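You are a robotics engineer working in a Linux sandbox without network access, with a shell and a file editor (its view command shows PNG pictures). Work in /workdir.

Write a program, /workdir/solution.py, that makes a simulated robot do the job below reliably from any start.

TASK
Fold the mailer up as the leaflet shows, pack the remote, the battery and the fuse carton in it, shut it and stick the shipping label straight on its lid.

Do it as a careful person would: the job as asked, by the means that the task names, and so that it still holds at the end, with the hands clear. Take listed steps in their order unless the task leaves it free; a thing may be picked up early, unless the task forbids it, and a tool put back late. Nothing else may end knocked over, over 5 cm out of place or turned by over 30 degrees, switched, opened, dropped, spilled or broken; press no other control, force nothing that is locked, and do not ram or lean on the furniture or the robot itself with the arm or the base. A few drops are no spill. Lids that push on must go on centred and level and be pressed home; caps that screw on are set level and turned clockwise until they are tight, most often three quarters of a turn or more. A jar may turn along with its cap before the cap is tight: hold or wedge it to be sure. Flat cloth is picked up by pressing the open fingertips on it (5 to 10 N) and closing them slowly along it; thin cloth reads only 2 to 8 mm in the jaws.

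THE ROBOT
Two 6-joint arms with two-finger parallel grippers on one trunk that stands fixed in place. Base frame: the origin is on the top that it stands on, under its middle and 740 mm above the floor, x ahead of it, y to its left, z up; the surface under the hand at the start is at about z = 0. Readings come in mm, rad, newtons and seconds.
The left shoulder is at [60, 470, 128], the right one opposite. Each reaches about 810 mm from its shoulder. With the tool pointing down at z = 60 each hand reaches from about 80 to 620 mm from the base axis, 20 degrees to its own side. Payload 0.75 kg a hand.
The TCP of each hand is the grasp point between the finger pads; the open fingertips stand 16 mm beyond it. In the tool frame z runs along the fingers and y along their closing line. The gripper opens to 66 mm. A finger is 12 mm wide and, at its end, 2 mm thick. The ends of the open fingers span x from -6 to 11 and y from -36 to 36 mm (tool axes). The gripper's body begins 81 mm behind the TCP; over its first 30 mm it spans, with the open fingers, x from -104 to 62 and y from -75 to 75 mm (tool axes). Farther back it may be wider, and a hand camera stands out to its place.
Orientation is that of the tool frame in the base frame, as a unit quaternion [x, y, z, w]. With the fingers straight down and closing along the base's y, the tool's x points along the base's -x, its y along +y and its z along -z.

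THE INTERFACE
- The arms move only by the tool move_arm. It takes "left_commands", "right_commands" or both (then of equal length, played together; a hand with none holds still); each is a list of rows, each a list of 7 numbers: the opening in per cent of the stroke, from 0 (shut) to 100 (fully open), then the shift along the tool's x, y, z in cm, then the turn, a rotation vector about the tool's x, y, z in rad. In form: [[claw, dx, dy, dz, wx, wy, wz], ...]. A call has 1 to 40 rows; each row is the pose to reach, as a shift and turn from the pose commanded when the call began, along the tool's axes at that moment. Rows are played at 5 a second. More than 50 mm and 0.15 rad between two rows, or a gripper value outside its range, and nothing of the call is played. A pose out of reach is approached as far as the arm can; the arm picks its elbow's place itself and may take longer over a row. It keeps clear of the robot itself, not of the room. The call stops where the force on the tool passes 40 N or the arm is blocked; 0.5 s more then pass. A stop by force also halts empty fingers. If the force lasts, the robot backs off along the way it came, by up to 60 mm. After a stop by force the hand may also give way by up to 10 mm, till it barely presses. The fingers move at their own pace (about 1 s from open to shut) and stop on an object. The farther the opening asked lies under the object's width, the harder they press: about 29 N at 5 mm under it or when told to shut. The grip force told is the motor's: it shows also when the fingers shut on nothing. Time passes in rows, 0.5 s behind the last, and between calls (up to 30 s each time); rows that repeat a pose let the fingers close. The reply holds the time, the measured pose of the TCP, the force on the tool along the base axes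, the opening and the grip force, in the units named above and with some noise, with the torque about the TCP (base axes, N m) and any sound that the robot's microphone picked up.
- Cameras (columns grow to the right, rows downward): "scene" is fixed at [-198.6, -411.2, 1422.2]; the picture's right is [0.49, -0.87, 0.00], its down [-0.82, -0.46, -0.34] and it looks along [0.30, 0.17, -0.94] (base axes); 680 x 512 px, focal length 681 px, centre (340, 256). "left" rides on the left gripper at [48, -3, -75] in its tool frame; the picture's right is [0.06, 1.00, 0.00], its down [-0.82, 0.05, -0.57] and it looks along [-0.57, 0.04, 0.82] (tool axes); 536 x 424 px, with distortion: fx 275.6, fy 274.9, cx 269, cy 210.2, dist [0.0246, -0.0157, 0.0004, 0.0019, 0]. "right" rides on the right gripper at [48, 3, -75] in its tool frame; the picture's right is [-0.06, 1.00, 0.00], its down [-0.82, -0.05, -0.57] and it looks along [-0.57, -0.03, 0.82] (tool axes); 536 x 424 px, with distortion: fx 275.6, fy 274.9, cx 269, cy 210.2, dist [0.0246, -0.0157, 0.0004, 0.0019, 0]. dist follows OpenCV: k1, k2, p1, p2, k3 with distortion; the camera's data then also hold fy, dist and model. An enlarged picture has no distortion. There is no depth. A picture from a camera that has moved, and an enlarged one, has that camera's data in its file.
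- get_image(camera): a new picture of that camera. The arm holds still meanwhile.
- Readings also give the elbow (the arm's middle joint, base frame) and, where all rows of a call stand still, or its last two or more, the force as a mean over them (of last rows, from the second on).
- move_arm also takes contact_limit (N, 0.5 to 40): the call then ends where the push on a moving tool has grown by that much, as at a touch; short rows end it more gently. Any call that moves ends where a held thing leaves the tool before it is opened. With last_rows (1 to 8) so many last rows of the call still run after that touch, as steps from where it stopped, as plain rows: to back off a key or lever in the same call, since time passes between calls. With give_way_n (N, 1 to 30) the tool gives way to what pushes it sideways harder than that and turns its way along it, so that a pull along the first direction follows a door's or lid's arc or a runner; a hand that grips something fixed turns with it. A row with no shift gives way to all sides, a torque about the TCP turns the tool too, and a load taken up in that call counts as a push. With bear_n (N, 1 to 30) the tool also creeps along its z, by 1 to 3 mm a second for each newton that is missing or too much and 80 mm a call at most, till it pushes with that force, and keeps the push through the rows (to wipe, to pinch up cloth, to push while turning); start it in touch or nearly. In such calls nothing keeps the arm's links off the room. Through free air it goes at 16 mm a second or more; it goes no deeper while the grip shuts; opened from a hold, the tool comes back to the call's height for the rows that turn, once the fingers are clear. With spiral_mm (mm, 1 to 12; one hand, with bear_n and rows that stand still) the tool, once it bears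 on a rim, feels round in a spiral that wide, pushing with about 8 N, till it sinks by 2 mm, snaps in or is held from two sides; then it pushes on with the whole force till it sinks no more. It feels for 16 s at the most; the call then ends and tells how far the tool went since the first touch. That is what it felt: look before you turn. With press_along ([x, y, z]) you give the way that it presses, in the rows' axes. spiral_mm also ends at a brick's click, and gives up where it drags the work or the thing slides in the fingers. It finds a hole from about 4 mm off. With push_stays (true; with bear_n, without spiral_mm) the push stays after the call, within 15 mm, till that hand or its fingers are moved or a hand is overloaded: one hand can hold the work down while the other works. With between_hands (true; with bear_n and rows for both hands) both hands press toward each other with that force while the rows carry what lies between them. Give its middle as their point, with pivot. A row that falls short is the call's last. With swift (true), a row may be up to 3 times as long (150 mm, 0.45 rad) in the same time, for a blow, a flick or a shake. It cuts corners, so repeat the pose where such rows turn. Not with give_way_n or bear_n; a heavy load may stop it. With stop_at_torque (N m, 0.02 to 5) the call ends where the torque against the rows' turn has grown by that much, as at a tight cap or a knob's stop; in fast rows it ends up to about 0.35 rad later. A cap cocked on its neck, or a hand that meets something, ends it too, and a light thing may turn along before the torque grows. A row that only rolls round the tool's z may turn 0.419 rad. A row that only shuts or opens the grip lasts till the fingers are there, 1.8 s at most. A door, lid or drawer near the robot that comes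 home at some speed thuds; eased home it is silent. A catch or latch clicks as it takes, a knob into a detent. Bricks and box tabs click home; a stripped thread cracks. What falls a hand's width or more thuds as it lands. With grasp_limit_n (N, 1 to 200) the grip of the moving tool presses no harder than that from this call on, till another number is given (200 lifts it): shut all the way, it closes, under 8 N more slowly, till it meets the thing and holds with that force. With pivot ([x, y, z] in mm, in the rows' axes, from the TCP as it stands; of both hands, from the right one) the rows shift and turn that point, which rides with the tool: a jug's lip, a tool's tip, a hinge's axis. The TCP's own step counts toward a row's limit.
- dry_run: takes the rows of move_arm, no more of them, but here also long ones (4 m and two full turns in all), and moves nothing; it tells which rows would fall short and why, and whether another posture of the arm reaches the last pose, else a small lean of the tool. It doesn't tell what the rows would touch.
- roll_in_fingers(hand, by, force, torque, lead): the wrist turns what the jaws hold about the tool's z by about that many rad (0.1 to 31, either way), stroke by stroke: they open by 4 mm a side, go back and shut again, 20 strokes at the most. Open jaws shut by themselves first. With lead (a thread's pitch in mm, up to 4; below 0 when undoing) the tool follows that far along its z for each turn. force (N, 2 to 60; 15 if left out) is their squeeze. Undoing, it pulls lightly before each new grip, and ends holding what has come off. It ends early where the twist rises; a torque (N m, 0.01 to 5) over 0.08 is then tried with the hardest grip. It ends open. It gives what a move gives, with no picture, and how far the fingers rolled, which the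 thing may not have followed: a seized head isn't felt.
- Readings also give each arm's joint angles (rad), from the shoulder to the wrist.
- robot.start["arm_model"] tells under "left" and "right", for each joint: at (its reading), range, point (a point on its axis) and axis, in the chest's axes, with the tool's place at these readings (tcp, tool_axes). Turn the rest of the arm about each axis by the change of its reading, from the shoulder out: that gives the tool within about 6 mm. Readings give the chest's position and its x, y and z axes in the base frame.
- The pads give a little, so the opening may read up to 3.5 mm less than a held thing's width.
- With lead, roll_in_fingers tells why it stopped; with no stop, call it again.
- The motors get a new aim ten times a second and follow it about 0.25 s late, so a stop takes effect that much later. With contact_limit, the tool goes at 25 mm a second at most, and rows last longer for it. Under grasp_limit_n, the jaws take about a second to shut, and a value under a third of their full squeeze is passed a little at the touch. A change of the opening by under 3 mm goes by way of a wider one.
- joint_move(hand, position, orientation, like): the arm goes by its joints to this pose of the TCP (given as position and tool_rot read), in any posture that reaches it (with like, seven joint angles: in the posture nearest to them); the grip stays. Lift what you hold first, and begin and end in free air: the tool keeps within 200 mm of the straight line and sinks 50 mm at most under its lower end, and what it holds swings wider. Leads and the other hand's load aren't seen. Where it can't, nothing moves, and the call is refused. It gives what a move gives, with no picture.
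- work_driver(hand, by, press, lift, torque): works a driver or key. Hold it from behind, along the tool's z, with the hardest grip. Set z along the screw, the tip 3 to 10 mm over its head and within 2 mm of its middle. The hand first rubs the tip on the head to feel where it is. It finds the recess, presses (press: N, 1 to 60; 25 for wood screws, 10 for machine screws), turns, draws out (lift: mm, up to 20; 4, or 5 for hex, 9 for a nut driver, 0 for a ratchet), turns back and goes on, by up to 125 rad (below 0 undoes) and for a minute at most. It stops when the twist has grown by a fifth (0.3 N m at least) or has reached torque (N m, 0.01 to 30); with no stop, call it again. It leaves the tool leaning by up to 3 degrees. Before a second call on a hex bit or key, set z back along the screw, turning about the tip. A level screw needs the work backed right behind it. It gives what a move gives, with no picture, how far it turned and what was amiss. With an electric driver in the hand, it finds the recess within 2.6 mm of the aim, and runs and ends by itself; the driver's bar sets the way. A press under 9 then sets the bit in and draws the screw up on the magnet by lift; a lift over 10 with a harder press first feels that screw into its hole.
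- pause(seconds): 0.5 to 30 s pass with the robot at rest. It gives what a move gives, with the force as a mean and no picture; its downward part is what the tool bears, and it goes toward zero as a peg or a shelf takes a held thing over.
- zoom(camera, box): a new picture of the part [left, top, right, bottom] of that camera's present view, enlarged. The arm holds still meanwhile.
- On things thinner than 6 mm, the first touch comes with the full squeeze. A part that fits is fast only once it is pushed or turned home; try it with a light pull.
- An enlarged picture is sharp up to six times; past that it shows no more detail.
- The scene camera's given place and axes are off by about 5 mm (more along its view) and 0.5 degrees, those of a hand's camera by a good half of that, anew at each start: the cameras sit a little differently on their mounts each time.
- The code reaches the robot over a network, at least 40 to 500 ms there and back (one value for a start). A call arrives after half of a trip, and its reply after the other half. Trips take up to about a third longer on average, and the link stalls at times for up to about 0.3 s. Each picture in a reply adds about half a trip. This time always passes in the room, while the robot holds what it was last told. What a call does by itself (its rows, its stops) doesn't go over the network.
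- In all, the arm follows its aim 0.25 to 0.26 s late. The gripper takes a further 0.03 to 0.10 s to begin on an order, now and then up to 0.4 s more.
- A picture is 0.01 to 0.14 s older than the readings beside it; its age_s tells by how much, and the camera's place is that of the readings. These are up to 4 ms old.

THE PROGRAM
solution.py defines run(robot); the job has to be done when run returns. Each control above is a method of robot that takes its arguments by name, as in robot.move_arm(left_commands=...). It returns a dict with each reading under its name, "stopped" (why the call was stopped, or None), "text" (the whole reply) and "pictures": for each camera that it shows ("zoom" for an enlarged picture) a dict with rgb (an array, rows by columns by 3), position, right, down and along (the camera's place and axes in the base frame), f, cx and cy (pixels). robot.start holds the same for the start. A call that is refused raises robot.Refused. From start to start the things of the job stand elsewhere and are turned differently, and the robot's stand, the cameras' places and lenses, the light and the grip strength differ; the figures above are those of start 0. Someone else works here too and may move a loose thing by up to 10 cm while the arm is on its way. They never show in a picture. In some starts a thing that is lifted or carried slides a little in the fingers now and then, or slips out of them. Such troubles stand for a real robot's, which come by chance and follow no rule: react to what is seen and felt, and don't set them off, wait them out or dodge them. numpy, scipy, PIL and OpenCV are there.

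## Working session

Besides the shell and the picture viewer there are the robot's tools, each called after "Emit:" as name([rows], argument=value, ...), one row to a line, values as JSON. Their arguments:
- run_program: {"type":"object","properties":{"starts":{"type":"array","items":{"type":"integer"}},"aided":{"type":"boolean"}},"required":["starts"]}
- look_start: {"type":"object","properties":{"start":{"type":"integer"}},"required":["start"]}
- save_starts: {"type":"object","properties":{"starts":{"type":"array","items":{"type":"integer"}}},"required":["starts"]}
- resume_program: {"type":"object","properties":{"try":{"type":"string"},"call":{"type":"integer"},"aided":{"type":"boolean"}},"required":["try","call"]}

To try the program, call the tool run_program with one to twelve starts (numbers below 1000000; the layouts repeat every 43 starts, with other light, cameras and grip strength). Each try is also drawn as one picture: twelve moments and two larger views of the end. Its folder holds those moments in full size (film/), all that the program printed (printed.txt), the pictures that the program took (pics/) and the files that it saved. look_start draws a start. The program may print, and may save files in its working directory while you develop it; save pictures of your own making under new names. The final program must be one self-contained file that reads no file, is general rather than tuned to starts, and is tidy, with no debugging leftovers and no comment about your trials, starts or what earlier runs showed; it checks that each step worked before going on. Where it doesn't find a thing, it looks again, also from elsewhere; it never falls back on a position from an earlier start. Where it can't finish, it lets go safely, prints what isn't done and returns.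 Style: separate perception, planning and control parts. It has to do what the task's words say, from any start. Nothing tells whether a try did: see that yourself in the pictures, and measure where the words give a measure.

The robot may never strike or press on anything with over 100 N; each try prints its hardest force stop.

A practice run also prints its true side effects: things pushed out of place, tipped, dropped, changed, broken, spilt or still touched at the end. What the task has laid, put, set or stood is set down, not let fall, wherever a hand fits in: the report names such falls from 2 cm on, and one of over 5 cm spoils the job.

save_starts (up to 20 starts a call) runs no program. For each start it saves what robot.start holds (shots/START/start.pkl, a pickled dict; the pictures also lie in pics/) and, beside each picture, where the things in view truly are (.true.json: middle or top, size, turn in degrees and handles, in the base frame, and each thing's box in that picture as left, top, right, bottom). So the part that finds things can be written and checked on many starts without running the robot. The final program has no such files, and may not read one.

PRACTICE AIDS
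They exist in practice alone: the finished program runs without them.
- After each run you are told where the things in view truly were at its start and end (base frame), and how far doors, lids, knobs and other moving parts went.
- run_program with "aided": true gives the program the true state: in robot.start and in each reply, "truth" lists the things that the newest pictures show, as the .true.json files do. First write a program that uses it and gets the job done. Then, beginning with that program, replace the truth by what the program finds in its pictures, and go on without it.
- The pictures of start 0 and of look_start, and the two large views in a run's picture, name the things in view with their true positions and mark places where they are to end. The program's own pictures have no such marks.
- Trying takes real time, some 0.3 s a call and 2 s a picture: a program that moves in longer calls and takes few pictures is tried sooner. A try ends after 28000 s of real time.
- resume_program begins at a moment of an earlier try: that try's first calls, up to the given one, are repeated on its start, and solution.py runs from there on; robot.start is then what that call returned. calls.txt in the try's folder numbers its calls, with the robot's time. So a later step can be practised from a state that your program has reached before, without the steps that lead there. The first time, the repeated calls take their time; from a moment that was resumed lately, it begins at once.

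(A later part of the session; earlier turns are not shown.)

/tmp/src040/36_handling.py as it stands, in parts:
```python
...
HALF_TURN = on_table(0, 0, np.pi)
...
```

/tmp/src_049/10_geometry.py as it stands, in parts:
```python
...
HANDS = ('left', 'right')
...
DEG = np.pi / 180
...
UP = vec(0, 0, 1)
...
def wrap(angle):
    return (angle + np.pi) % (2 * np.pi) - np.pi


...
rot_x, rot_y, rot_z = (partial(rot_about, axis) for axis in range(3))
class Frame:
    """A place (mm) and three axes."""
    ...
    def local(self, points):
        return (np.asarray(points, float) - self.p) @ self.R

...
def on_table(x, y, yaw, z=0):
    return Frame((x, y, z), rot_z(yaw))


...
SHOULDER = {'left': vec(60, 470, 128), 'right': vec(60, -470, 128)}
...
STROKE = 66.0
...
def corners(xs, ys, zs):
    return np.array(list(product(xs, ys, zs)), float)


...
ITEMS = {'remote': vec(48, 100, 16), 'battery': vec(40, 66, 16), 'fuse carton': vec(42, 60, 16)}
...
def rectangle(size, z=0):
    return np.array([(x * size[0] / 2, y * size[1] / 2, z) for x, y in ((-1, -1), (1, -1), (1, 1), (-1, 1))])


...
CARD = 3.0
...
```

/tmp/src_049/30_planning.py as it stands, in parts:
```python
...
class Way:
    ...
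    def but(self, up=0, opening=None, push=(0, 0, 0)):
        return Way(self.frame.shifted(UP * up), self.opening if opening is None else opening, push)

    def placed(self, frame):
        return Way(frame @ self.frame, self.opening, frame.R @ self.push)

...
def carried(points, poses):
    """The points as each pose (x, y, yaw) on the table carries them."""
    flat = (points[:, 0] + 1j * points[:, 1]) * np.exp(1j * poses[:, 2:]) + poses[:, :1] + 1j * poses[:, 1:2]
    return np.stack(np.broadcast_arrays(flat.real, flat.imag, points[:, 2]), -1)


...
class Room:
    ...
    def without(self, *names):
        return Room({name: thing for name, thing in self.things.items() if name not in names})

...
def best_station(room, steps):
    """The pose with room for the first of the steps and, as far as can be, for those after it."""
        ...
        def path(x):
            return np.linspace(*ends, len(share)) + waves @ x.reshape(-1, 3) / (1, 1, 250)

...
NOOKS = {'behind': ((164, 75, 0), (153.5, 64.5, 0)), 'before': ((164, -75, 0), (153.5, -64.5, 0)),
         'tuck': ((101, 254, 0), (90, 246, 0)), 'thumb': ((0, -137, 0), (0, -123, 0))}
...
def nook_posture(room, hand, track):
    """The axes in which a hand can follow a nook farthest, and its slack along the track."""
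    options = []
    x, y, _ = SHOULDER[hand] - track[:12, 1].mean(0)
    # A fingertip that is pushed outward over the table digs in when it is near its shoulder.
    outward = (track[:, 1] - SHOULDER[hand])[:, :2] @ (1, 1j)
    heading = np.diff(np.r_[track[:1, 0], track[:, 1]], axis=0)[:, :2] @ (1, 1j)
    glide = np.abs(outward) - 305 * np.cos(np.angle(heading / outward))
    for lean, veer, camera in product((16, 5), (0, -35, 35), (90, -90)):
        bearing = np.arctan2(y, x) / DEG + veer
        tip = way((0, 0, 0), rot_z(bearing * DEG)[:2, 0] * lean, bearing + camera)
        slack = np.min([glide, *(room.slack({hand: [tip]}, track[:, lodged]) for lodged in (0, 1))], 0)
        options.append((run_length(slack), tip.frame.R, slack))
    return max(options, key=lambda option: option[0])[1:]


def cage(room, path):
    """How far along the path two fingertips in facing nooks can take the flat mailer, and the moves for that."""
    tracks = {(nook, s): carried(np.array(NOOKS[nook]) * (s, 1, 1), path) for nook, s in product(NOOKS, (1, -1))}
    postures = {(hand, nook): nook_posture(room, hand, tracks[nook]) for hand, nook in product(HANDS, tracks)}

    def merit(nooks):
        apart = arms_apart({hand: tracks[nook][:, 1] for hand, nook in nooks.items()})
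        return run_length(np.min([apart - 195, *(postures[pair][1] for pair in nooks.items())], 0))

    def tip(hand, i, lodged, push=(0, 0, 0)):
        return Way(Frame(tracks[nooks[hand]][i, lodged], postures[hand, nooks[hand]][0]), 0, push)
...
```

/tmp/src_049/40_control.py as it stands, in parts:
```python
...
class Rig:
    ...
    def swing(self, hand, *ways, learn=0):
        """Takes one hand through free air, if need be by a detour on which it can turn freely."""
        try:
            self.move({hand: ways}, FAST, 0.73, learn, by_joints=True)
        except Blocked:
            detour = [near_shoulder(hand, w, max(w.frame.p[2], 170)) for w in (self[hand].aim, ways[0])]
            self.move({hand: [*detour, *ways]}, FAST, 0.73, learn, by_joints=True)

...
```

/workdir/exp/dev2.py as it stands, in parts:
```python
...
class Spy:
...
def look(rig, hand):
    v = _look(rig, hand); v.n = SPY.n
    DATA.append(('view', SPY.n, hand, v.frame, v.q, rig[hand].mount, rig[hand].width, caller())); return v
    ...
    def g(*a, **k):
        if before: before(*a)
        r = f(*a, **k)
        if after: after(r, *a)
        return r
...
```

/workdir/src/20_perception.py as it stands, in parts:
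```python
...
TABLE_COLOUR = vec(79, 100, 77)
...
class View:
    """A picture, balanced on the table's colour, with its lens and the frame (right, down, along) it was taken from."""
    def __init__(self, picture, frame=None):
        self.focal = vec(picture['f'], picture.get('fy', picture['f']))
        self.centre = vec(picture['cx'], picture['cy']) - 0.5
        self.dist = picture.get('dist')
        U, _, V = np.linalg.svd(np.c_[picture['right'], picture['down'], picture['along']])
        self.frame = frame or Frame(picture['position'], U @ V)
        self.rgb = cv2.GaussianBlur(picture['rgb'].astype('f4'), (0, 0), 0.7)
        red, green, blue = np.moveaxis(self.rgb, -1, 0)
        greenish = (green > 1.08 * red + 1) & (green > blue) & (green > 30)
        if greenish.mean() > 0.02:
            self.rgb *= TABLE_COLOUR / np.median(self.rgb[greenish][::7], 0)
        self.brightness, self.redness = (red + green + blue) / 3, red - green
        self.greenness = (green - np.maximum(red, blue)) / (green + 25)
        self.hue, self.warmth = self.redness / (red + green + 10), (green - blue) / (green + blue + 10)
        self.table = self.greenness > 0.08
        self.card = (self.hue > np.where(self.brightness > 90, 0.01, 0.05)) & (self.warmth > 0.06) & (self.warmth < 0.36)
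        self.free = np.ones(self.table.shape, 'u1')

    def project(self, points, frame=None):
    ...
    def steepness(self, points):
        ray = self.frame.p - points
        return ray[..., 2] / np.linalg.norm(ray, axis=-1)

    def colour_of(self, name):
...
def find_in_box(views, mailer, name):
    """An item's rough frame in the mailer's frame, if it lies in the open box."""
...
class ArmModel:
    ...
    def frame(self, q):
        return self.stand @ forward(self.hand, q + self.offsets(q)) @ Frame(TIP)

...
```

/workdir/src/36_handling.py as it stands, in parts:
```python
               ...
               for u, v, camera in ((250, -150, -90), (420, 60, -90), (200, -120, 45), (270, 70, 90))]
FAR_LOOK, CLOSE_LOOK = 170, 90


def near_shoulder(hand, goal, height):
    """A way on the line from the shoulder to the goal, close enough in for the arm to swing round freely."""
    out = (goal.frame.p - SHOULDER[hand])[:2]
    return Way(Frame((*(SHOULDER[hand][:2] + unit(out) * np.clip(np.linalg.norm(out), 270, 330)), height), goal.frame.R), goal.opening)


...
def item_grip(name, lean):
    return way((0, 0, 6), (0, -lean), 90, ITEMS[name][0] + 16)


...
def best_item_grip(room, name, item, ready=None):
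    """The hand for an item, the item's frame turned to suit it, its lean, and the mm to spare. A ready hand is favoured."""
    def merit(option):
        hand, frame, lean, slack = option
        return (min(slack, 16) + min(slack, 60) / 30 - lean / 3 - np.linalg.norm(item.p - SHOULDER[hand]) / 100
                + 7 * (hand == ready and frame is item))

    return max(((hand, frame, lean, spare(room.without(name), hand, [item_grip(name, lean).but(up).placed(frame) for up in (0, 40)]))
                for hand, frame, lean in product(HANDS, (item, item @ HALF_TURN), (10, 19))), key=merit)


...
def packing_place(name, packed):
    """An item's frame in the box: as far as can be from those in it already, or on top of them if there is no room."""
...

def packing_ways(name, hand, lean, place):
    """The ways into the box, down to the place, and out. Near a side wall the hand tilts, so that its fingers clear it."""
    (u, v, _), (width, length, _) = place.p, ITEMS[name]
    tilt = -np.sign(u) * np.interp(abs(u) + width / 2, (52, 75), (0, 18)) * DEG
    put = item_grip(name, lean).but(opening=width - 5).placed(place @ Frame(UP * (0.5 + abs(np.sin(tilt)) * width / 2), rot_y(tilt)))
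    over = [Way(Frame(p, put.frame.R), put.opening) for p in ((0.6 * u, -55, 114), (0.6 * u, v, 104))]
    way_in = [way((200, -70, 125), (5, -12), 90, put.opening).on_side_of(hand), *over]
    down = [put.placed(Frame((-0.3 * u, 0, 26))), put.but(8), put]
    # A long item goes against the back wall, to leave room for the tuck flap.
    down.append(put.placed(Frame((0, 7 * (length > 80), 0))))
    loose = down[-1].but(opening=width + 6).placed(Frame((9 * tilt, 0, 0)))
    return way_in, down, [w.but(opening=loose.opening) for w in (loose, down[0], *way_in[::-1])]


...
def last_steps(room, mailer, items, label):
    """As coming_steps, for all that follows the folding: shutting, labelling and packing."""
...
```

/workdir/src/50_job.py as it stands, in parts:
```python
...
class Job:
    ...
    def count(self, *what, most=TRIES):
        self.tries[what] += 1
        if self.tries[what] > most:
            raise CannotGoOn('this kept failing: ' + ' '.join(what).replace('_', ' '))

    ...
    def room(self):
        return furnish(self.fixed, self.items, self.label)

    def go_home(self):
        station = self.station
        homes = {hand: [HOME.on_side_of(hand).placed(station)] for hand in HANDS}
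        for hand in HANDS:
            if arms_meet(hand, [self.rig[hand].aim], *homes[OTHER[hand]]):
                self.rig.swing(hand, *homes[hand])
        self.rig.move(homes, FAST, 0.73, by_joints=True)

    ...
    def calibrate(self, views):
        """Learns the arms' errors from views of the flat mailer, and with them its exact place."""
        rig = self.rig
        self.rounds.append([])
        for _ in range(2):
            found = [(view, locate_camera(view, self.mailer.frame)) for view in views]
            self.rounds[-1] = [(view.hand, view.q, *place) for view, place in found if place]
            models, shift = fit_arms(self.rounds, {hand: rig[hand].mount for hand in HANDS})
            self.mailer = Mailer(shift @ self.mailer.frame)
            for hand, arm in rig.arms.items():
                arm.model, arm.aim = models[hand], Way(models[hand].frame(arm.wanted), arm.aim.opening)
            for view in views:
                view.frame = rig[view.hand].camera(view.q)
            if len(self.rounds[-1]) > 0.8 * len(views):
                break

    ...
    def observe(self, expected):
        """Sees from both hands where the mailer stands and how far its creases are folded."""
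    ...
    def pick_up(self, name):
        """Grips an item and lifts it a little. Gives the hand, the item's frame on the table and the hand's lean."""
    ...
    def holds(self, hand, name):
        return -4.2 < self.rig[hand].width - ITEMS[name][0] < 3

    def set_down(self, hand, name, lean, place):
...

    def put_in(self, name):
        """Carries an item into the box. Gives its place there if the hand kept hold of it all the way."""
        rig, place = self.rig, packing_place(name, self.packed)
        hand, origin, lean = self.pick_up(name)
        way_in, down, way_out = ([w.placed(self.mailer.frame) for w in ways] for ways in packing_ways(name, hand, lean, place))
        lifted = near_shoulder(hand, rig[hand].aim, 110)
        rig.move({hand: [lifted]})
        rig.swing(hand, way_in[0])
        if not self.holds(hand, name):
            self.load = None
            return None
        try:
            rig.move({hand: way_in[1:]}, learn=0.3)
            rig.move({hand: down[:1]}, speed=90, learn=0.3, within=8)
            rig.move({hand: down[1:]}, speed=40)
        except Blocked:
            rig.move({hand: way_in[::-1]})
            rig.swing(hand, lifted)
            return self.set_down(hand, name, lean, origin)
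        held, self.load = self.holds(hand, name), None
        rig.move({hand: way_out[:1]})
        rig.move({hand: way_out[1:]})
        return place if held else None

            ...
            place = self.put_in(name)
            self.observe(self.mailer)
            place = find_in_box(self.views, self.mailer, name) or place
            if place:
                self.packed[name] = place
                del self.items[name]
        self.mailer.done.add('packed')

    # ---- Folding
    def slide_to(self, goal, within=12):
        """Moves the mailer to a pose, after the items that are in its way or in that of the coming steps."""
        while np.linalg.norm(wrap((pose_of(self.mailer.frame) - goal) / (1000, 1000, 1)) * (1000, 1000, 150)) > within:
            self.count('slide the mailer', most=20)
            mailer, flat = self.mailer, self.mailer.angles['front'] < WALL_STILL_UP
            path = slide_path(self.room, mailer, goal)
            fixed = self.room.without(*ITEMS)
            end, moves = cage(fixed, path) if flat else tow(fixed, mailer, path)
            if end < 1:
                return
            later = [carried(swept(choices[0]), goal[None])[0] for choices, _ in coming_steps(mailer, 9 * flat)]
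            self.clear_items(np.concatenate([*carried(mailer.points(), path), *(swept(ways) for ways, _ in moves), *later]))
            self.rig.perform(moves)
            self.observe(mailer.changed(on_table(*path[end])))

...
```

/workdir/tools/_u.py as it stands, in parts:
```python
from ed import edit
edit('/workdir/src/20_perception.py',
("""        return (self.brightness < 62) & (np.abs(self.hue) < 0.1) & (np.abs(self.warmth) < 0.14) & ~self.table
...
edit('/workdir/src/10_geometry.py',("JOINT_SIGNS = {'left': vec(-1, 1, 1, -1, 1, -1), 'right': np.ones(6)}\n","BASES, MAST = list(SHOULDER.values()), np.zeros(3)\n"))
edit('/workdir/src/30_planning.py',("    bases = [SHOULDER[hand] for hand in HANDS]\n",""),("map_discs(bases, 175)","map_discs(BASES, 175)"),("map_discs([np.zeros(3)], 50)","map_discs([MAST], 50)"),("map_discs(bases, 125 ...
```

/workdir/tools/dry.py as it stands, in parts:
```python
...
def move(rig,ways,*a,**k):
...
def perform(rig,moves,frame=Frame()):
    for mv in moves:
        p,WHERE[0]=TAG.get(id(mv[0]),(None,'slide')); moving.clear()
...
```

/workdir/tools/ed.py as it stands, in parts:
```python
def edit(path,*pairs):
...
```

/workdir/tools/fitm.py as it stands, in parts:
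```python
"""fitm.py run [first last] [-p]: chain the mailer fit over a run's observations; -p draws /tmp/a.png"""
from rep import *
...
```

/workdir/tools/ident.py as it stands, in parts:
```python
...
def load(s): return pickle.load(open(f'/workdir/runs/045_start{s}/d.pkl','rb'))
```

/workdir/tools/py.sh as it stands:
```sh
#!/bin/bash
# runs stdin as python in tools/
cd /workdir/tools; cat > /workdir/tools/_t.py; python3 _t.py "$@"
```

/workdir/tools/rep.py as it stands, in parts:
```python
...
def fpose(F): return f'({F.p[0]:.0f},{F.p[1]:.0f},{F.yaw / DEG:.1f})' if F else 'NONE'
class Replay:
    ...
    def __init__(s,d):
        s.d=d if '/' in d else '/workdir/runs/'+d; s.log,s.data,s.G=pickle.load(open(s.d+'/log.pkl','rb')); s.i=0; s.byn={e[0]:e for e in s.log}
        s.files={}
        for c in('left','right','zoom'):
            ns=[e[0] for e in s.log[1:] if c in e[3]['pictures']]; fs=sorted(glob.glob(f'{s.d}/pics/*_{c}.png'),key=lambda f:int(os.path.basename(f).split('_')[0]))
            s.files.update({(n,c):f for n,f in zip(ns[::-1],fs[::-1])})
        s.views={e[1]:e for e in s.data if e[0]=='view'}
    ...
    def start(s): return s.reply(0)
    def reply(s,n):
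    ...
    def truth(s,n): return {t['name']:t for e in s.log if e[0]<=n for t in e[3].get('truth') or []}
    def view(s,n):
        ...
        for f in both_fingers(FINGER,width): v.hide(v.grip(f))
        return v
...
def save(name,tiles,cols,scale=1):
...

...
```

```bash
cd /workdir && grep -h "in box" runs/052*/out.txt | awk '{print $3,$NF}' | sort | tr '\n' ' ' | sed 's/battery//g; s/remote//g; s/fuse//g'; echo; sed -n '1,14p;/pack/,$p' runs/052_start327/out.txt | cut -c1-170; sed -n '/pack/,$p' runs/052_start327/moves.txt | tail -42 | cut -d'|' -f1 | cut -c1-120
```

```text
 (50,0,-177.1)  (52,1,176.3)  (52,3,-177.0)  (52,3,175.9)  (53,1,-175.2)  (53,1,-178.3)  (54,1,179.3)  (55,-1,179.7)  (56,-1,174.2)  (56,2,-179.2)  None  (1,2,179.8)  (1,3,-173.3)  (10,3,177.9)  (11,1,178.1)  (12,1,-179.2)  (2,2,-170.7)  (4,4,-178.6)  (4,6,-179.2)  (7,-1,179.7)  (8,4,179.3)  (-40,8,-179.2)  (-43,7,177.9)  (-44,0,179.3)  (-47,4,178.0)  (-48,7,-178.7)  (-48,9,-179.2)  (-49,5,-179.0)  (-51,6,179.8)  (-52,5,176.6)  (-53,4,179.7)  None 
calib 10 / 10 (430,-2,30.6) gauge (-2,2,-0.0)
survey rem err(-2,-4,-1.0) bat err(296,787,-4.0) fus err(0,0,-5.0) lab err(-1,-0,-3.0)
@19 set_up
  slide to [330.  60. -97.]
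  #28 60s (363,13,-42.3) d(1,4,0.7) L-3
  #36 86s (338,58,-93.9) d(1,8,3.1) 
calib 6 / 6 (338,58,-94.0) gauge (-0,-3,-0.0)
@45 raise_front
  slide to [330.  60. -97.]
  by right slack -7
  #59 140s (340,58,-94.2) d(-1,3,-0.2) F85 feR-4 feL-5
@59 raise_back
  slide to [270. 120. -97.]
  #61 saw fuse carton err(-0,-0,0.4)
@283 pack
  label (8, ('right', (54, -35, 0), 1))
  slide to [345. 150. -90.]
  #292 724s (345,147,-90.8) d(3,0,-0.8) 
  #295 saw remote err(-1,-1,-0.1)
  #297 saw remote err(-2,-1,0.1)
   dry 298 row 3, 4 (row 3: the arm would meet the robot's body; short by 19.0 mm and 0.0 rad; no clear posture r
  nudge remote 42
  #307 saw remote err(0,-1,-0.3)
  #309 saw remote err(0,-1,-0.6)
  #324 805s (346,147,-91.0) d(-0,1,-0.2) 
  in box remote (-49,5,-179.0)
  #328 saw battery NONE
  #341 saw battery NONE
  GET CLEAR None
END 908s real 1964s F88 B83 L-21 oR90 rR83 iR97 beR90 feR90 wR95 oL90 rL81 iL98 beL90 feL90 wL89 | rem[-50   7  11] 180 t0 bat[  26 -254    8] -50 t0 fus[-344 -102    8] 
#311 775s slide l[-218 -123 41] e[0.3 0.4 -0.1] F[3 4 0] w66 
#312 777s slide l[-218 -125 4] e[-0.3 -1.5 -2. ] F[0 0 4] w66 
#313 779s slide l[-218 -125 4] e[-0.3 -1.6 -2.4] F[-1 0 9] w47 
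#314 780s slide l[-218 -122 39] e[-0.6 1.9 1.1] F[-1 1 -5] w47 
#315 782s put_in:2219 l[-180 -58 110] e[-1.2 1.5 -0.3] F[-2 -5 -2] w47 
#316 788s put_in:2220 l[-200 -70 124] e[-0.2 0.5 -0.5] F[2 5 1] w47 
#317 791s put_in:2225 l[-30 2 104] e[0.2 0.4 -0.3] F[-5 -5 0] w47 
#318 793s put_in:2226 l[-35 2 42] e[-0.9 -0.5 -1. ] F[1 -1 3] w47 
#319 795s put_in:2227 l[-49 9 18] e[0.5 0.5 1.1] F[-3 -4 0] w47 
#320 796s put_in:2233 l[-47 10 18] e[-0.2 1.1 0.9] F[-5 -4 0] w54 
#321 800s put_in:2234 l[-199 -69 126] e[1.3 1.3 1.4] F[3 4 1] w54 
#322 805s go_home:2031 l[-230 16 251] e[0.5 1.3 0.8] F[0 -5 -3] w66 r[228 15 251] e[-1.5 0.4 1.4] F[0 0 0] w66 
  #324 805s (346,147,-91.0) d(-0,1,-0.2) 
  in box remote (-49,5,-179.0)
#326 818s close_view:2111 r[755 -25 221] e[0.6 -0.8 1.4] F[3 4 2] w66 
#327 820s close_view:2112 r[755 -25 151] e[1.2 -1.1 -1.1] F[1 0 3] w66 
  #328 saw battery NONE
#329 822s withdraw:2117 r[754 -24 222] e[0. -0.5 2.3] F[2 1 -3] w66 
#331 833s go_home:2031 l[-230 17 251] e[0.2 2.4 0.6] F[0 -2 0] w66 r[229 15 252] e[-0.8 -0.3 2.3] F[6 -5 -5] w66 
#333 834s go_home:2031 l[-230 17 251] e[0.2 2.5 0.6] F[0 -1 -1] w66 r[229 15 252] e[-1. -0.3 2.4] F[6 -4 -4] w66 
#334 838s look_from:2051 l[-98 -196 285] e[1. 1.3 -0.4] F[-3 -1 -4] w66 r[399 -188 284] e[-1.1 0.2 -1. ] F[-5 2 3] w66 
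#338 844s go_home:2031 l[-229 15 251] e[1.2 0. 0.9] F[-1 -6 -2] w66 r[230 16 252] e[0.2 0.8 1.8] F[6 -5 -4] w66 
#339 850s close_view:2111 r[765 -47 221] e[0. -1.7 1.1] F[2 4 3] w66 
#340 852s close_view:2112 r[753 -65 132] e[-1.2 -1.3 -1.1] F[-1 0 4] w66 
  #341 saw battery NONE
#342 855s withdraw:2117 r[765 -45 220] e[-0. 1.1 -0.5] F[-2 -3 -3] w66 
#343 860s go_home:2031 l[-229 15 251] e[1.1 0.2 0.9] F[1 0 0] w66 r[229 15 253] e[-0.6 -0.2 3. ] F[8 -6 -6] w66 
#345 862s go_home:2031 l[-229 15 251] e[1.1 0.2 0.9] F[0 1 0] w66 r[229 15 253] e[-0.9 -0.2 3.2] F[5 -6 -4] w66 
#346 866s look_from:2051 l[-99 -198 285] e[0.6 -0.6 0.3] F[-3 -1 -5] w66 r[400 -189 286] e[-0.2 -0.1 0.5] F[-5 2 3] w66 
#350 872s go_home:2031 l[-230 17 252] e[0. 1.8 1.6] F[-1 -4 -2] w66 r[229 16 251] e[-1. 0.9 1.2] F[2 0 1] w66 
#351 874s go_home:2031 l[-230 17 252] e[-0.3 2.4 1.7] F[0 -4 -1] w66 r[229 16 251] e[-1. 1.1 1. ] F[2 0 0] w66 
#352 877s look_from:2051 l[-274 10 285] e[-0.9 1.1 0.2] F[-1 -4 -4] w66 r[567 25 286] e[0.4 0.3 1.4] F[-1 2 -1] w66 
#356 884s go_home:2031 l[-230 14 250] e[0.4 -1.3 0.3] F[0 6 3] w66 r[228 14 250] e[-1.9 -0.6 -0.3] F[5 -3 -2] w66 
#357 885s go_home:2031 l[-229 13 250] e[1. -1.5 0.4] F[1 4 1] w66 r[228 14 250] e[-2.1 -0.5 -0.2] F[4 -3 -2] w66 
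#358 888s look_from:2051 l[-51 -166 284] e[-1.1 0.3 -0.7] F[-5 -2 -4] w66 r[350 -159 284] e[0.1 0.5 -1.1] F[-6 3 2] w66 
#362 893s go_home:2031 l[-230 15 248] e[0.3 -0.2 -2.3] F[0 0 2] w66 r[231 15 251] e[0.8 0.2 0.9] F[6 -6 -4] w66 
#363 895s go_home:2031 l[-230 15 247] e[-0.2 0.1 -3.3] F[0 1 3] w66 r[231 16 251] e[0.5 0.5 1.1] F[6 -5 -3] w66 
#364 898s look_from:2051 l[-123 22 286] e[0.1 0. 1. ] F[-3 -4 -5] w66 r[416 32 283] e[-0.9 0.7 -1.9] F[-4 5 3] w66 
#368 905s go_home:2031 l[-230 14 250] e[0.5 -1.3 0.1] F[2 6 2] w66 r[228 16 253] e[-1.8 0.8 2.6] F[5 -2 -1] w66 
  GET CLEAR None
#369 908s let_go:1959 l[-230 13 250] e[0. -0.4 -0.1] F[1 5 2] w66 r[227 15 253] e[-1.1 -0.4 0.7] F[6 -5 -5] w66 
END 908s real 1964s F88 B83 L-21 oR90 rR83 iR97 beR90 feR90 wR95 oL90 rL81 iL98 beL90 feL90 wL89 
```

```bash
cd /workdir && tools/py.sh <<'E'
from rep import *
R=Replay('052_start327')
t=R.truth(368)['battery']; print(t['centre'],t['yaw'], R.truth(18).get('battery',{}).get('centre'))
F=R.G@on_table(*t['centre'][:2],t['yaw']*DEG)
tiles=[]
def crop(v,raw,label):
    at=v.project(F.p+UP*14)
    if not(0<at[0]<raw.shape[1] and 0<at[1]<raw.shape[0]) or v.frame.local(F.p)[2]<0: return
    m=np.zeros(raw.shape,'u1'); m[v.card]=(255,128,0); m[v.table]=(0,0,255); m[v.colour_of('battery')]=(255,255,255); m[v.colour_of('remote')]=(255,255,0); m[v.colour_of('fuse carton')]=(0,255,255); m[v.free==0]//=3
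    raw=raw.copy(); o=v.project(F(rectangle(ITEMS['battery']))+UP*14).astype('i4')
    for im in (raw,m):
        cv2.polylines(im,[o],True,(255,0,0),1)
        c=cv2.resize(cv2.getRectSubPix(im,(100,100),tuple(map(float,at))),None,fx=2,fy=2); cv2.putText(c,label,(3,14),0,.5,(255,0,255),2); tiles.append(c)
    print(label,v.steepness(F.p).round(2),end='; ')
for n in R.views:
    if n<20 or n>326: v=R.view(n); crop(v,R.reply(n)['pictures'][v.hand]['rgb'],str(n))
sc=View(R.start['pictures']['scene'])
for e in R.log:
    if e[1]=='zoom' and (e[0]<20 or e[0]>360):
        p=R.reply(e[0])['pictures']['zoom']; crop(View(p,sc.frame),p['rgb'],'z%d'%e[0])
save('/tmp/a.png',tiles,8)
E
```

```text
[94.0, 125.0, 8.0] -141.0 [94.0, 125.0, 8.0]
11 0.77; 12 0.58; 14 0.6; 15 0.45; 17 0.71; 18 0.57; 359 0.92; 360 0.7; 365 0.72; 366 0.59; z6 0.75; z19 0.75; z361 0.75; z367 0.75; 
```

View /tmp/a.png

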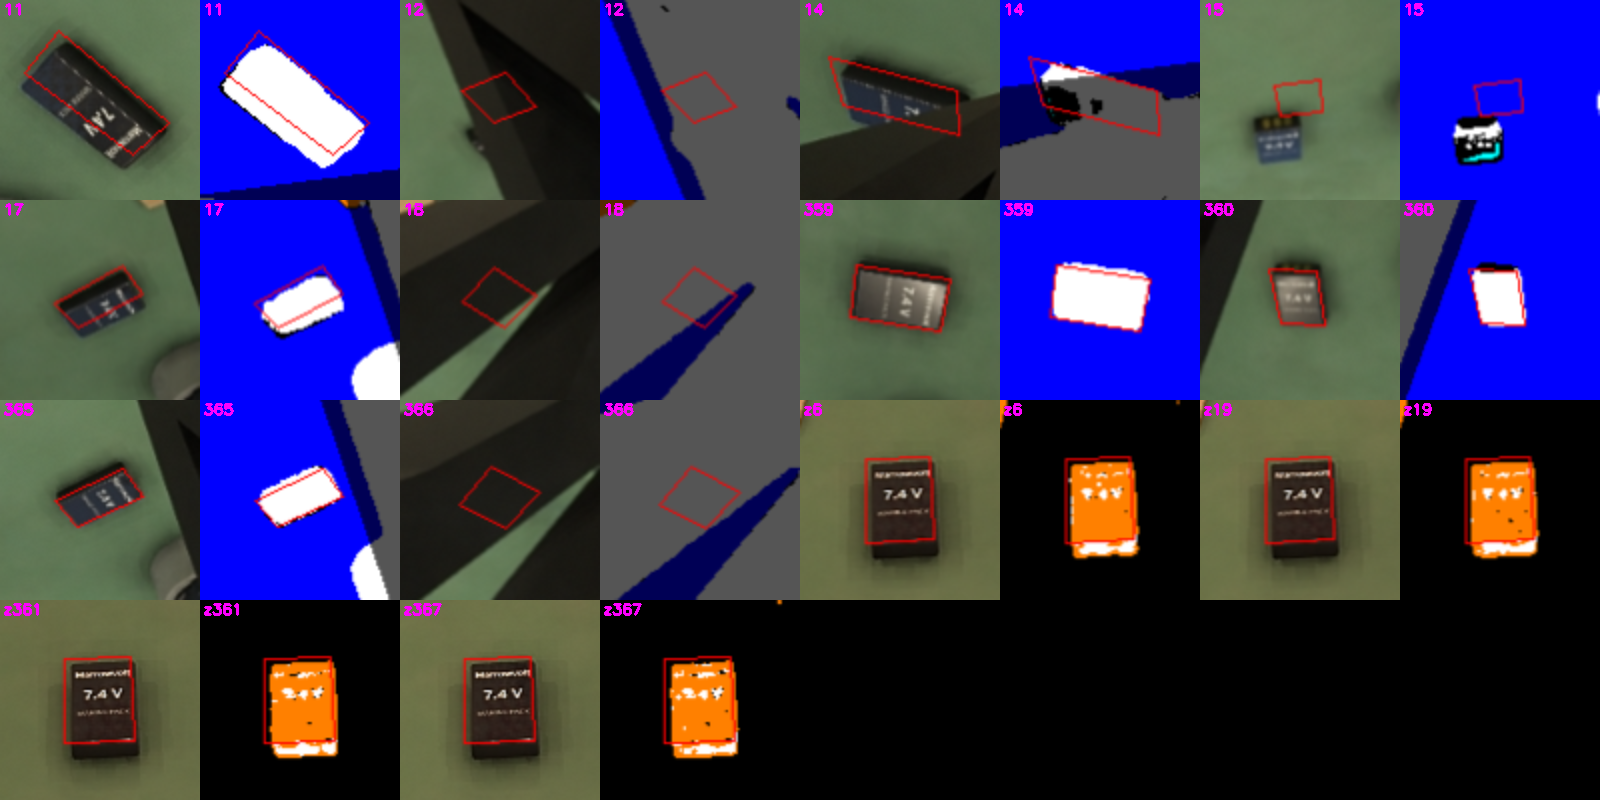

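```bash
cd /workdir && tools/py.sh <<'E'
from rep import *
out={}
for d in glob.glob('/workdir/runs/*')+glob.glob('/workdir/shots/*'):
    st=d.split('start')[-1].split('/')[-1]
    for c in ('scene','left','right'):
        f=f'{d}/pics/000_{c}.png'
        if (st,c) in out or not os.path.exists(f): continue
        p=json.load(open(f[:-4]+'.json')); p['rgb']=np.array(Image.open(f).convert('RGB')); v=View(p)
        raw=cv2.GaussianBlur(p['rgb'].astype('f4'),(0,0),1)+1
        P=corners(np.arange(50,600,6),np.arange(-400,400,6),[0]); at=v.project(P).astype(int); ok=(at>=0).all(1)&(at<raw.shape[1::-1]).all(1)&(v.frame.local(P)[:,2]>20)
        px=raw[at[ok,1],at[ok,0]]; px=px[px[:,1]>45]; L=np.log(px); g=2*L[:,1]-L[:,0]-L[:,2]; w=L[:,0]-L[:,2]
        rg=L[:,1]-L[:,0]
        _,lab,cen=cv2.kmeans(np.c_[g,w].astype('f4'),4,None,(3,20,.001),5,cv2.KMEANS_PP_CENTERS); cnt=np.bincount(lab.ravel(),minlength=4)/len(lab)
        t=max(range(4),key=lambda k:cen[k,0]-.5*cen[k,1]-9*(cnt[k]<.08)); m=lab.ravel()==t
        out[st,c]=(np.median(g[m]),np.median(w[m]),np.median(rg[m]),np.median(px[m,1]))
A=np.array(list(out.values())); K=list(out)
np.set_printoptions(precision=2)
print(len(A)); print(np.percentile(A,[0,1,5,25,50,75,95,99,100],axis=0))
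for j in range(3): print([(K[i],A[i,j].round(2).item()) for i in np.r_[A[:,j].argsort()[:4],A[:,j].argsort()[-3:]]])
E
```

```text
348
[[  0.04  -0.23  -0.02  49.93]
 [  0.4   -0.14   0.1   63.05]
 [  0.43  -0.09   0.15  76.19]
 [  0.46  -0.01   0.19  85.17]
 [  0.49   0.05   0.22  93.24]
 [  0.52   0.11   0.25 104.12]
 [  0.56   0.19   0.29 123.69]
 [  0.58   0.26   0.32 132.43]
 [  0.6    0.46   0.4  156.02]]
[(('209', 'left'), 0.03999999910593033), (('52', 'scene'), 0.3700000047683716), (('5', 'left'), 0.3700000047683716), (('282', 'scene'), 0.38999998569488525), (('172', 'left'), 0.5899999737739563), (('40', 'right'), 0.5899999737739563), (('40', 'left'), 0.6000000238418579)]
[(('5', 'left'), -0.23000000417232513), (('9', 'right'), -0.20999999344348907), (('264', 'scene'), -0.17000000178813934), (('52', 'left'), -0.15000000596046448), (('280', 'right'), 0.28999999165534973), (('327', 'scene'), 0.41999998688697815), (('18', 'right'), 0.46000000834465027)]
[(('18', 'right'), -0.019999999552965164), (('209', 'left'), -0.019999999552965164), (('327', 'scene'), 0.029999999329447746), (('280', 'right'), 0.07999999821186066), (('6', 'left'), 0.33000001311302185), (('264', 'scene'), 0.3400000035762787), (('9', 'right'), 0.4000000059604645)]
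```

```bash
cd /workdir && tools/py.sh <<'E'
from ed import edit
edit('src/20_perception.py',
("""        greenish = (green > 1.08 * red + 1) & (green > blue) & (green > 30)
        if greenish.mean() > 0.02:
            self.rgb *= TABLE_COLOUR / np.median(self.rgb[greenish][::7], 0)
""","""        for _ in range(2):
            greenish = (green > 0.69 * red + 0.45 * blue) & (green > blue) & (green < 2 * blue) & (green > 35)
            if greenish.mean() > 0.02:
                self.rgb *= TABLE_COLOUR / np.median(self.rgb[greenish][::7], 0)
"""))
edit('src/30_planning.py',
("glide = np.abs(outward) - 305 *","glide = np.abs(outward) - 325 *"),
("def cage(room, path):","def cage(room, path, lift):"),
("carried(np.array(NOOKS[nook]) * (s, 1, 1), path)","carried(np.array(NOOKS[nook]) * (s, 1, 1) + UP * lift, path)"))
edit('src/36_handling.py',
("""def packing_ways(name, hand, lean, place):""",'''def grip_in_box(name, item):
    """The grip on an item that has fallen into the box, and where along the item that is."""
    item = item if np.cos(item.yaw) > 0 else item @ HALF_TURN
    (u, v, _), opening = item.p, ITEMS[name][0] + 14
    tilt = -np.sign(u) * np.interp(abs(u) + opening / 2, (56, 72), (0, 10)) * DEG
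    along = Frame((0, np.clip(-v, -12, 12), 0))
    return item_grip(name, LEANS[0]).but(opening=opening).placed(item @ along @ Frame(UP * (CARD + 9 * abs(tilt)), rot_y(tilt))), along


def packing_ways(name, hand, lean, place):'''),
("FAR_LOOK, CLOSE_LOOK = 170, 90\n","FAR_LOOK, CLOSE_LOOK = 170, 90\nLEANS = 10, 19\n"),
("(item, item @ HALF_TURN), (10, 19))","(item, item @ HALF_TURN), LEANS)"))
edit('src/50_job.py',
("    def put_in(self, name):","    # ---- Folding",'''    def in_mailer(self, *ways):
        return [[w.placed(self.mailer.frame) for w in some] for some in ways]

    def put_in(self, name, place):
        """Carries an item from the table to its place in the box. Tells whether the hand kept hold of it."""
        rig = self.rig
        hand, origin, lean = self.pick_up(name)
        way_in, down, way_out = self.in_mailer(*packing_ways(name, hand, lean, place))
        lifted = near_shoulder(hand, rig[hand].aim, 110)
        rig.move({hand: [lifted]})
        rig.swing(hand, way_in[0])
        try:
            rig.move({hand: way_in[1:]}, learn=0.3)
            return self.lower(hand, name, down, way_out)
        except Blocked:
            if not self.load:
                raise
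            rig.move({hand: way_in[::-1]})
            rig.swing(hand, lifted)
            self.set_down(hand, name, lean, origin)
            return False

    def put_right(self, name, place, fallen):
        """Takes up an item that has slipped into the box, and sets it down in its place. Tells whether that worked."""
        rig, box = self.rig, self.mailer.frame
        hand = min(HANDS, key=lambda hand: np.linalg.norm(box.p - SHOULDER[hand]))
        way_in = [w.but(12, STROKE).placed(box) for w in packing_ways(name, hand, LEANS[0], Frame(fallen.p * (1, 0, 0)))[0]]
        rig.swing(hand, way_in[0])
        rig.move({hand: way_in[1:]}, learn=0.3)
        grip, along = grip_in_box(name, find_in_box([rig.look(hand)], self.mailer, name) or fallen)
        grip, squeeze = grip.placed(box), ITEMS[name][0] - 5
        rig.perform([({hand: [grip.but(90), grip.but(30)]}, dict(learn=0.4)), ({hand: [grip]}, dict(speed=40, within=7)),
                     ({hand: [grip.but(0, squeeze)]}, {}), ({hand: [grip.but(26, squeeze)]}, dict(speed=60))])
        return self.lower(hand, name, *self.in_mailer(*packing_ways(name, hand, LEANS[0], place @ along)[1:]))

    def lower(self, hand, name, down, way_out):
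        """Sets the item down in the box if the hand still has it, and tells whether it had. The hand then leaves."""
        rig = self.rig
        if self.holds(hand, name):
            rig.move({hand: down[:1]}, speed=90, learn=0.3, within=8)
        held = self.holds(hand, name)
        if held:
            rig.move({hand: down[1:]}, speed=40)
            rig.move({hand: way_out[:1]})
        self.load = None
        rig.move({hand: way_out[1 if held else 2:]})
        return held

    def pack_item(self, name):
        """Gives the item's frame in the box. Whenever it slips from the fingers, it is taken up again from where it lies."""
        place, slipped_in = packing_place(name, self.packed), 0
        seen = find_in_box(self.views, self.mailer, name) if self.tries['pack the', name] else None
        while slipped_in < 3:
            self.count('pack the', name, most=8)
            slipped_in += bool(seen)
            done = self.put_right(name, place, seen) if seen else self.put_in(name, place)
            self.observe(self.mailer)
            seen = find_in_box(self.views, self.mailer, name)
            if done:
                break
        return seen or place

    def pack(self):
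        fixed = self.room.without(*ITEMS)
        if not self.packed:
            self.slide_to(best_station(fixed, last_steps(fixed, self.mailer, self.items, self.label)), 25)
        for name in list(self.items):
            self.packed[name] = self.pack_item(name)
            del self.items[name]
        self.mailer.done.add('packed')

'''),
("cage(fixed, path) if flat","cage(fixed, path, 0.8 * (stalls % 3)) if flat"),
("            self.rig.perform(moves)\n            self.observe(mailer.changed","            stalls += not self.rig.perform(moves)\n            self.observe(mailer.changed"),
("        while np.linalg.norm(wrap((pose_of","        stalls = 0\n        while np.linalg.norm(wrap((pose_of"))
E
grep -B3 "in box.*None" runs/052*/out.txt | cut -c1-150; grep -n "cage" tools/*.py | head; cat tools/dry.py | head -70; cat tools/dryall.sh
```

```text
runs/052_start318/out.txt-  #259 saw remote err(-1,1,0.4)
runs/052_start318/out.txt-  #261 saw remote err(-1,0,0.3)
runs/052_start318/out.txt-  #276 708s (298,-2,-84.3) d(-0,0,-0.0) 
runs/052_start318/out.txt:  in box remote None
--
runs/052_start334/out.txt-  #293 saw battery err(0,-4,-0.7)
runs/052_start334/out.txt-   >> 300 ['heard: thud', 'stopped in row 8 (left hand): the held thing left the tool; the commanded pose is now the measure
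runs/052_start334/out.txt-  #306 694s (287,29,-89.7) d(0,0,0.1) 
runs/052_start334/out.txt:  in box battery None
tools/_t.py:13:("def cage(room, path):","def cage(room, path, lift):"),
tools/_t.py:101:("cage(fixed, path) if flat","cage(fixed, path, 0.8 * (stalls % 3)) if flat"),
tools/dry.py:86:spy('label_options',lambda r,*a:f'LABEL {r[0][0]:.0f}{r[0][1:]}' if r else 'NOLABEL'); spy('cage',lambda r,ro,p:f'cage{r[0]}/{len(p)-1}')
"""plays src on a perfect robot with true things; reports moves, clearances and joint limits.  dry.py [-v] starts"""
import sys,os,pickle,time,glob,json,traceback,numpy as np
V='-v' in sys.argv
src=''.join(open(f).read() for f in sorted(glob.glob('/workdir/src/*.py'))); exec(compile(src,'solution.py','exec')); LINES=src.splitlines()
np.set_printoptions(precision=0,suppress=True,linewidth=200)
def truth(n):
    T={}
    for f in sorted(glob.glob(f'/workdir/shots/{n}/pics/*.true.json')):
        d=json.load(open(f))
        for t in (d if isinstance(d,list) else d['things']): T[t['name']]=t
    return T
class Solid:
    def __init__(s,c,step=14): s.faces=np.unique(ConvexHull(c).equations.round(4),axis=0); s.points=wire(np.array(c,float),step)
    def gap(s,p): return (p@s.faces[:,:3].T+s.faces[:,3]).max(1).min()
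GS=[Solid(g) for g in GRIPPER]; FS={s:Solid(FINGER*(1,s,1)) for s in(1,-1)}
PS={n:Solid([(u,v,z) for u,v in p[3] for z in(0,CARD)],8) for n,p in PANELS.items()}
def parts(w): return [(w.frame,s) for s in GS]+[(w.frame@Frame((0,s*w.opening/2,0)),f) for s,f in FS.items()]
def gapb(A,B):
    g=[]
    for a,b in((A,B),(B,A)):
        p=np.concatenate([f(s.points) for f,s in a]); g+=[s.gap(f.local(p)) for f,s in b]
    return min(g)
class Fake:
    class Refused(Exception): pass
    def __init__(s,n): s.start=pickle.load(open(f'/workdir/shots/{n}/start.pkl','rb')); s.t=0; s.n=0
    def move_arm(s,**k):
        s.t+=len(k['left_commands'])/5+.8; s.n+=1; r=dict(s.start); r['stopped']=None; r['text']='time_s'; r['heard']='click, click'
        for h in HANDS:
            a=job.rig[h]; F=forward(h,a.wanted); r[h+'_position']=F.p; r[h+'_tool_rot']=Rotation.from_matrix(F.R).as_quat(); r[h+'_width']=a.aim.opening+2
        return r
Fake.dry_run=lambda s,**k:{'text':''} if max(map(len,k.values()))<=40 else 1/0
Fake.joint_move=lambda s,**k:{**s.start,'stopped':None}
trace=[]; oc=Arm.command
def command(a,w): r=oc(a,w); trace.append((a.hand,w,a.wanted)); return r
Arm.command=command
om=Rig.move; moving=set()
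def move(rig,ways,*a,**k):
    trace.clear(); om(rig,ways,*a,**k); o=''
    if not trace: return
    P={h:[(w,q) for hh,w,q in trace if hh==h] for h in HANDS}
    g=min([gapb(parts(a),parts(b)) for (a,_),(b,_) in list(zip(*P.values()))[::-2] if np.linalg.norm(a.frame.p-b.frame.p)<330]+[99])
    if g<(15 if V else 6): o+=f' HANDS {g:.0f}'
    for h in ways:
        Q=np.array([q for _,q in P[h]])
        for j in range(6):
            if Q[:,j].min()<[-3,-1.75,.3,-3,.17,-3][j] or Q[:,j].max()>JOINT_HIGH[j]+.03: o+=f' {h[0]}q{j} {Q[:,j].min():.2f}..{Q[:,j].max():.2f}'
        if len(Q)>1 and np.abs(np.diff(Q,axis=0)).max()>.6: o+=f' {h[0]}jump {np.abs(np.diff(Q,axis=0)).max():.2f}'
        pts=np.concatenate([w.points() for w,_ in P[h]])
        for n in('tall','plates','bases','shoulders','feeder','upper arms'):
            g=ROOM.only(n).gaps(pts).min()
            if g<4 and not(n=='feeder' and stage=='stick'): o+=f' {h[0]}:{n} {g:.0f}'
        m=job.mailer
        for n in PANELS:
            c=n; mv=False
            while c: mv|=c in moving; c=PANELS[c][0]
            fr=panel_frame(n,m.angles)
            if mv or np.allclose(fr.R,np.eye(3)) or (moving and not V): continue
            if PS[n].gap((m.frame@fr).local(pts))>25: continue
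            g=min(gapb(parts(w),[(m.frame@fr,PS[n])]) for w,_ in P[h])
            if g<(3 if V else 0): o+=f' {h[0]}:{n} {g:.0f}'
    if o:
        f=[f for f in traceback.extract_stack() if f.filename=='solution.py'][-1]
        print('   !',WHERE[0] if f.name=='perform' else f.name+': '+LINES[f.lineno-1].strip()[:45],'->',o)
Rig.move=move; WHERE=['']; TAG={}
og=Plan.go
def go(p,*a,**k):
    og(p,*a,**k); f=sys._getframe(1)
    while f.f_code.co_name in('hold','leave'): f=f.f_back
    TAG[id(p.moves[-1][0])]=(p,f.f_code.co_name+': '+LINES[f.f_lineno-1].strip()[:50])
Plan.go=go; op=Rig.perform
#!/bin/bash
cd /workdir; (timeout 1500 python3 tools/dry.py $(seq 0 2 42) > /tmp/d0.txt 2>&1 & timeout 1500 python3 tools/dry.py $(seq 1 2 42) > /tmp/d1.txt 2>&1; wait)
grep -hv '^   !' /tmp/d0.txt /tmp/d1.txt | sort -n | python3 -c "
import sys,re
for l in sys.stdin:
    if not l[0].isdigit(): print(l.rstrip()); continue
    print(l.split()[0],*re.findall(r'path-\d+|NUDGE\S+|cage\S+|\w+\([lr]-\d+\)|FAIL.*',l),'tows',l.count('slide')-l.count('cage'),'park',l.count('PARK'),re.sub(r\"[' ]|ight|eft\",'',(re.findall(r'LABEL.*?\d\)(?= )',l)+[''])[0][5:]),end=' | ')
"
```

```bash
cd /workdir && tools/py.sh <<'E'
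from ed import edit
edit('src/50_job.py',
("    def put_right(self","        grip, squeeze = grip.placed",'''    def look_into_box(self, name):
        """Looks from above for an item that has slipped. If it lies in the box, the hand stays, and is given with the item's frame."""
        rig, box = self.rig, self.mailer.frame
        hand = min(HANDS, key=lambda hand: np.linalg.norm(box.p - SHOULDER[hand]))
        way_in = [w.but(12, STROKE).placed(box) for w in packing_ways(name, hand, LEANS[0], Frame())[0]]
        rig.swing(hand, way_in[0])
        rig.move({hand: way_in[1:]}, learn=0.3)
        view = rig.look(hand)
        fallen = find_in_box([view], self.mailer, name) or find_in_box([view, *self.views], self.mailer, name)
        if not fallen:
            rig.move({hand: way_in[::-1]})
            self.go_home()
        return fallen and (hand, fallen)

    def put_right(self, name, place, hand, fallen):
        """Takes up an item that has slipped into the box, and sets it down in its place. Tells whether that worked."""
        rig, box = self.rig, self.mailer.frame
        grip, along = grip_in_box(name, fallen)
'''),
("        place, slipped_in = packing_place","    def pack(self)",'''        place, regrips = packing_place(name, self.packed), 0
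        while True:
            fallen = self.look_into_box(name) if self.tries['pack the', name] else None
            self.count('pack the', name, most=8)
            regrips += bool(fallen)
            done = self.put_right(name, place, *fallen) if fallen else self.put_in(name, place)
            self.observe(self.mailer)
            if done or regrips > 2:
                return find_in_box(self.views, self.mailer, name) or place

'''))
edit('tools/dry.py',("lambda r,ro,p:f'cage","lambda r,ro,p,l:f'cage"))
E
tools/py.sh <<'E'
from rep import *
R=Replay('052_start318'); vs=[R.view(275),R.view(276)]; m=[e for e in R.data if e[0]=='mailer' and e[1][0]==275][0][5]
print(fpose(find_in_box(vs,m,'remote')))
tiles=[]
for v in vs:
    raw=R.reply(v.n)['pictures'][v.hand]['rgb']; k=np.zeros(raw.shape,'u1'); k[v.card]=(255,128,0); k[v.table]=(0,0,255); k[v.colour_of('battery')]=(255,255,255); k[v.colour_of('remote')]=(255,255,0); k[v.colour_of('fuse carton')]=(0,255,255); k[v.free==0]//=3
    tiles+=[raw[100:300,180:380],k[100:300,180:380]]
save('/tmp/a.png',tiles,4,1.7)
E
sed -n 70,130p tools/dry.py; cat tools/surv.py; cat exp/m.py exp/m0.py exp/p.py
```

```text
NONE
Plan.go=go; op=Rig.perform
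def perform(rig,moves,frame=Frame()):
    for mv in moves:
        p,WHERE[0]=TAG.get(id(mv[0]),(None,'slide')); moving.clear()
        moving.update(['x']+[k for k,v in p.result.items() if abs(v-job.mailer.angles[k])>20] if p else ['floor']); op(rig,[mv],frame)
    moving.clear(); LOG.append(WHERE[0].split(':')[0][:9]+(f'({p.hand[0]}{job.room.slack(p.ways(),pose_of(job.mailer.frame)[None])[0]:.0f})' if p else '')); return True
Rig.perform=perform
fit_mailer=lambda v,e,b:(e,0); Rig.look=lambda *a:None; Job.calibrate=lambda *a:None
find_in_box=lambda *a:None; SLABS['label'].fit=lambda v,f,r:f if r[0]==12 or job.tries['lay the label',] else None
def find_thing(v,n,near): return job.label if n=='label' else job.items[n]
def spy(name,fmt):
    f=globals()[name]
    def g(*a,**k):
        t=time.time(); r=f(*a,**k); LOG.append(fmt(r,*a)+(f'[{time.time()-t:.1f}s]' if V else '')); return r
    globals()[name]=g
spy('best_station',lambda r,*a:f'STATION{r*(1,1,1/DEG)}'); spy('parking_place',lambda r,*a:f'PARK {a[1][:3]}{r.p[:2]}')
spy('label_options',lambda r,*a:f'LABEL {r[0][0]:.0f}{r[0][1:]}' if r else 'NOLABEL'); spy('cage',lambda r,ro,p,l:f'cage{r[0]}/{len(p)-1}')
spy('nudges',lambda r,ro,n,i:f'NUDGE{r[0][0]:.0f}'); spy('slide_path',lambda r,ro,m,g:f'path{ro.without(*ITEMS).gaps(carried(m.points(),r[2:])).min():.0f}')
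for n in map(int,[a for a in sys.argv[1:] if a!='-v']):
    fake=Fake(n); job=Job(fake); T=truth(n); F=lambda k,z=0:on_table(*T[k]['centre'][:2],T[k]['yaw']*DEG,z); LOG=[]; TAG.clear()
    job.mailer=Mailer(F('mailer')); job.items={k:F(k) for k in ITEMS}; job.label=F('shipping label',75)
    g=map_grid(0); v=job.rig.scene; tab=clear_table([v])
    ys,xs=np.nonzero(cv2.morphologyEx(tab.astype('u1'),cv2.MORPH_OPEN,np.ones((5,5)))); clear=cv2.fillConvexPoly(np.zeros(MAP_SHAPE,'u1'),cv2.convexHull(np.c_[xs,ys].astype('i4')),1)>0
    if n not in(5,37): clear|=(g[...,0]>-80)&(g[...,0]<690)&(abs(g[...,1])<560)
    if 'leaflet' in T: clear&=~map_area(F('leaflet')(rectangle(T['leaflet']['size'])))
    else:
        w=cv2.morphologyEx((v.from_above((v.brightness>105)&~v.table&~v.card,g)&((g[...,0]>440)|(g[...,0]<0))).astype('u1'),cv2.MORPH_CLOSE,np.ones((25,25)))>0; clear&=~w
    job.fixed=job.rig.room=fixtures(clear,job.mailer,job.items,job.label); ROOM=job.room
    try:
        for stage in('set_up','fold','pack','fold','stick','fold','inspect'): getattr(job,stage)()
    except (CannotGoOn,Blocked) as e: LOG.append('FAIL '+str(e))
    print(n,' '.join(LOG).replace('.]',']').replace('. ',' '),f't={fake.t:.0f} calls={fake.n}',flush=True)
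from rep import *
tiles=[]
for d in sys.argv[1:]:
    r=Replay(d); job=Job(r); keep=[]; os_=Job.search
    job.search=lambda n,v:(keep.append(v),os_(job,n,v))[1]; t=time.time()
    try: job.survey()
    except AssertionError: print(d,'needs more views',len(keep)); continue
    print(d.split('/')[-1],*(n[:3]+fpose(r.err(n,F,17)) for n,F in {**job.items,'label':job.label}.items()),f'{time.time()-t:.0f}s')
    continue
    g=map_grid(8); S=np.array([[v.sample(v.rgb[...,c],v.project(g)) for c in range(3)] for v in keep[0]])
    import warnings; warnings.simplefilter('ignore'); im=np.nan_to_num(np.moveaxis(np.nanmedian(S,0),0,-1))*1.3
    for n,(h,D) in job.room.things.items(): im[abs(D-2)<3]=(255,0,0) if n=='tall' else (255,255,255)
    tiles.append(im.transpose(1,0,2)[::-1,::-1])

RESUME, STAGES = {265: ('049_start265', 429), 290: ('049_start290', 331)}, 'fold stick inspect'
MOST = 3
RESUME, STAGES = None, 'survey set_up fold pack stick inspect'
MOST = 3
RESUME, STAGES = None, 'survey set_up stick'
MOST = 3
_stick2, _peel_label = Job.stick, peel_label
def stick2(j):
    global LABEL_GRIPS, laying_slack, peel_label
    laying_slack = lambda *a: AMPLE
    if VARIANT in (290, 277, 299, 235): LABEL_GRIPS = {g for g in LABEL_GRIPS if g[0] == 75}
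    elif VARIANT in (300, 289): LABEL_GRIPS = {g for g in LABEL_GRIPS if g[0] == 70}
    else:
        def peel_label(*g):
            return [[w.placed(Frame((0, 0, 40 * (j.tries['look at the label',] < 2)))) for w in ws] for ws in _peel_label(*g)]
    count = j.count
    def c(*w, **k):
        if w == ('lay the label',): raise CannotGoOn('test over')
        count(*w, **k)
    j.count = c
    _stick2(j)
Job.stick = stick2
```

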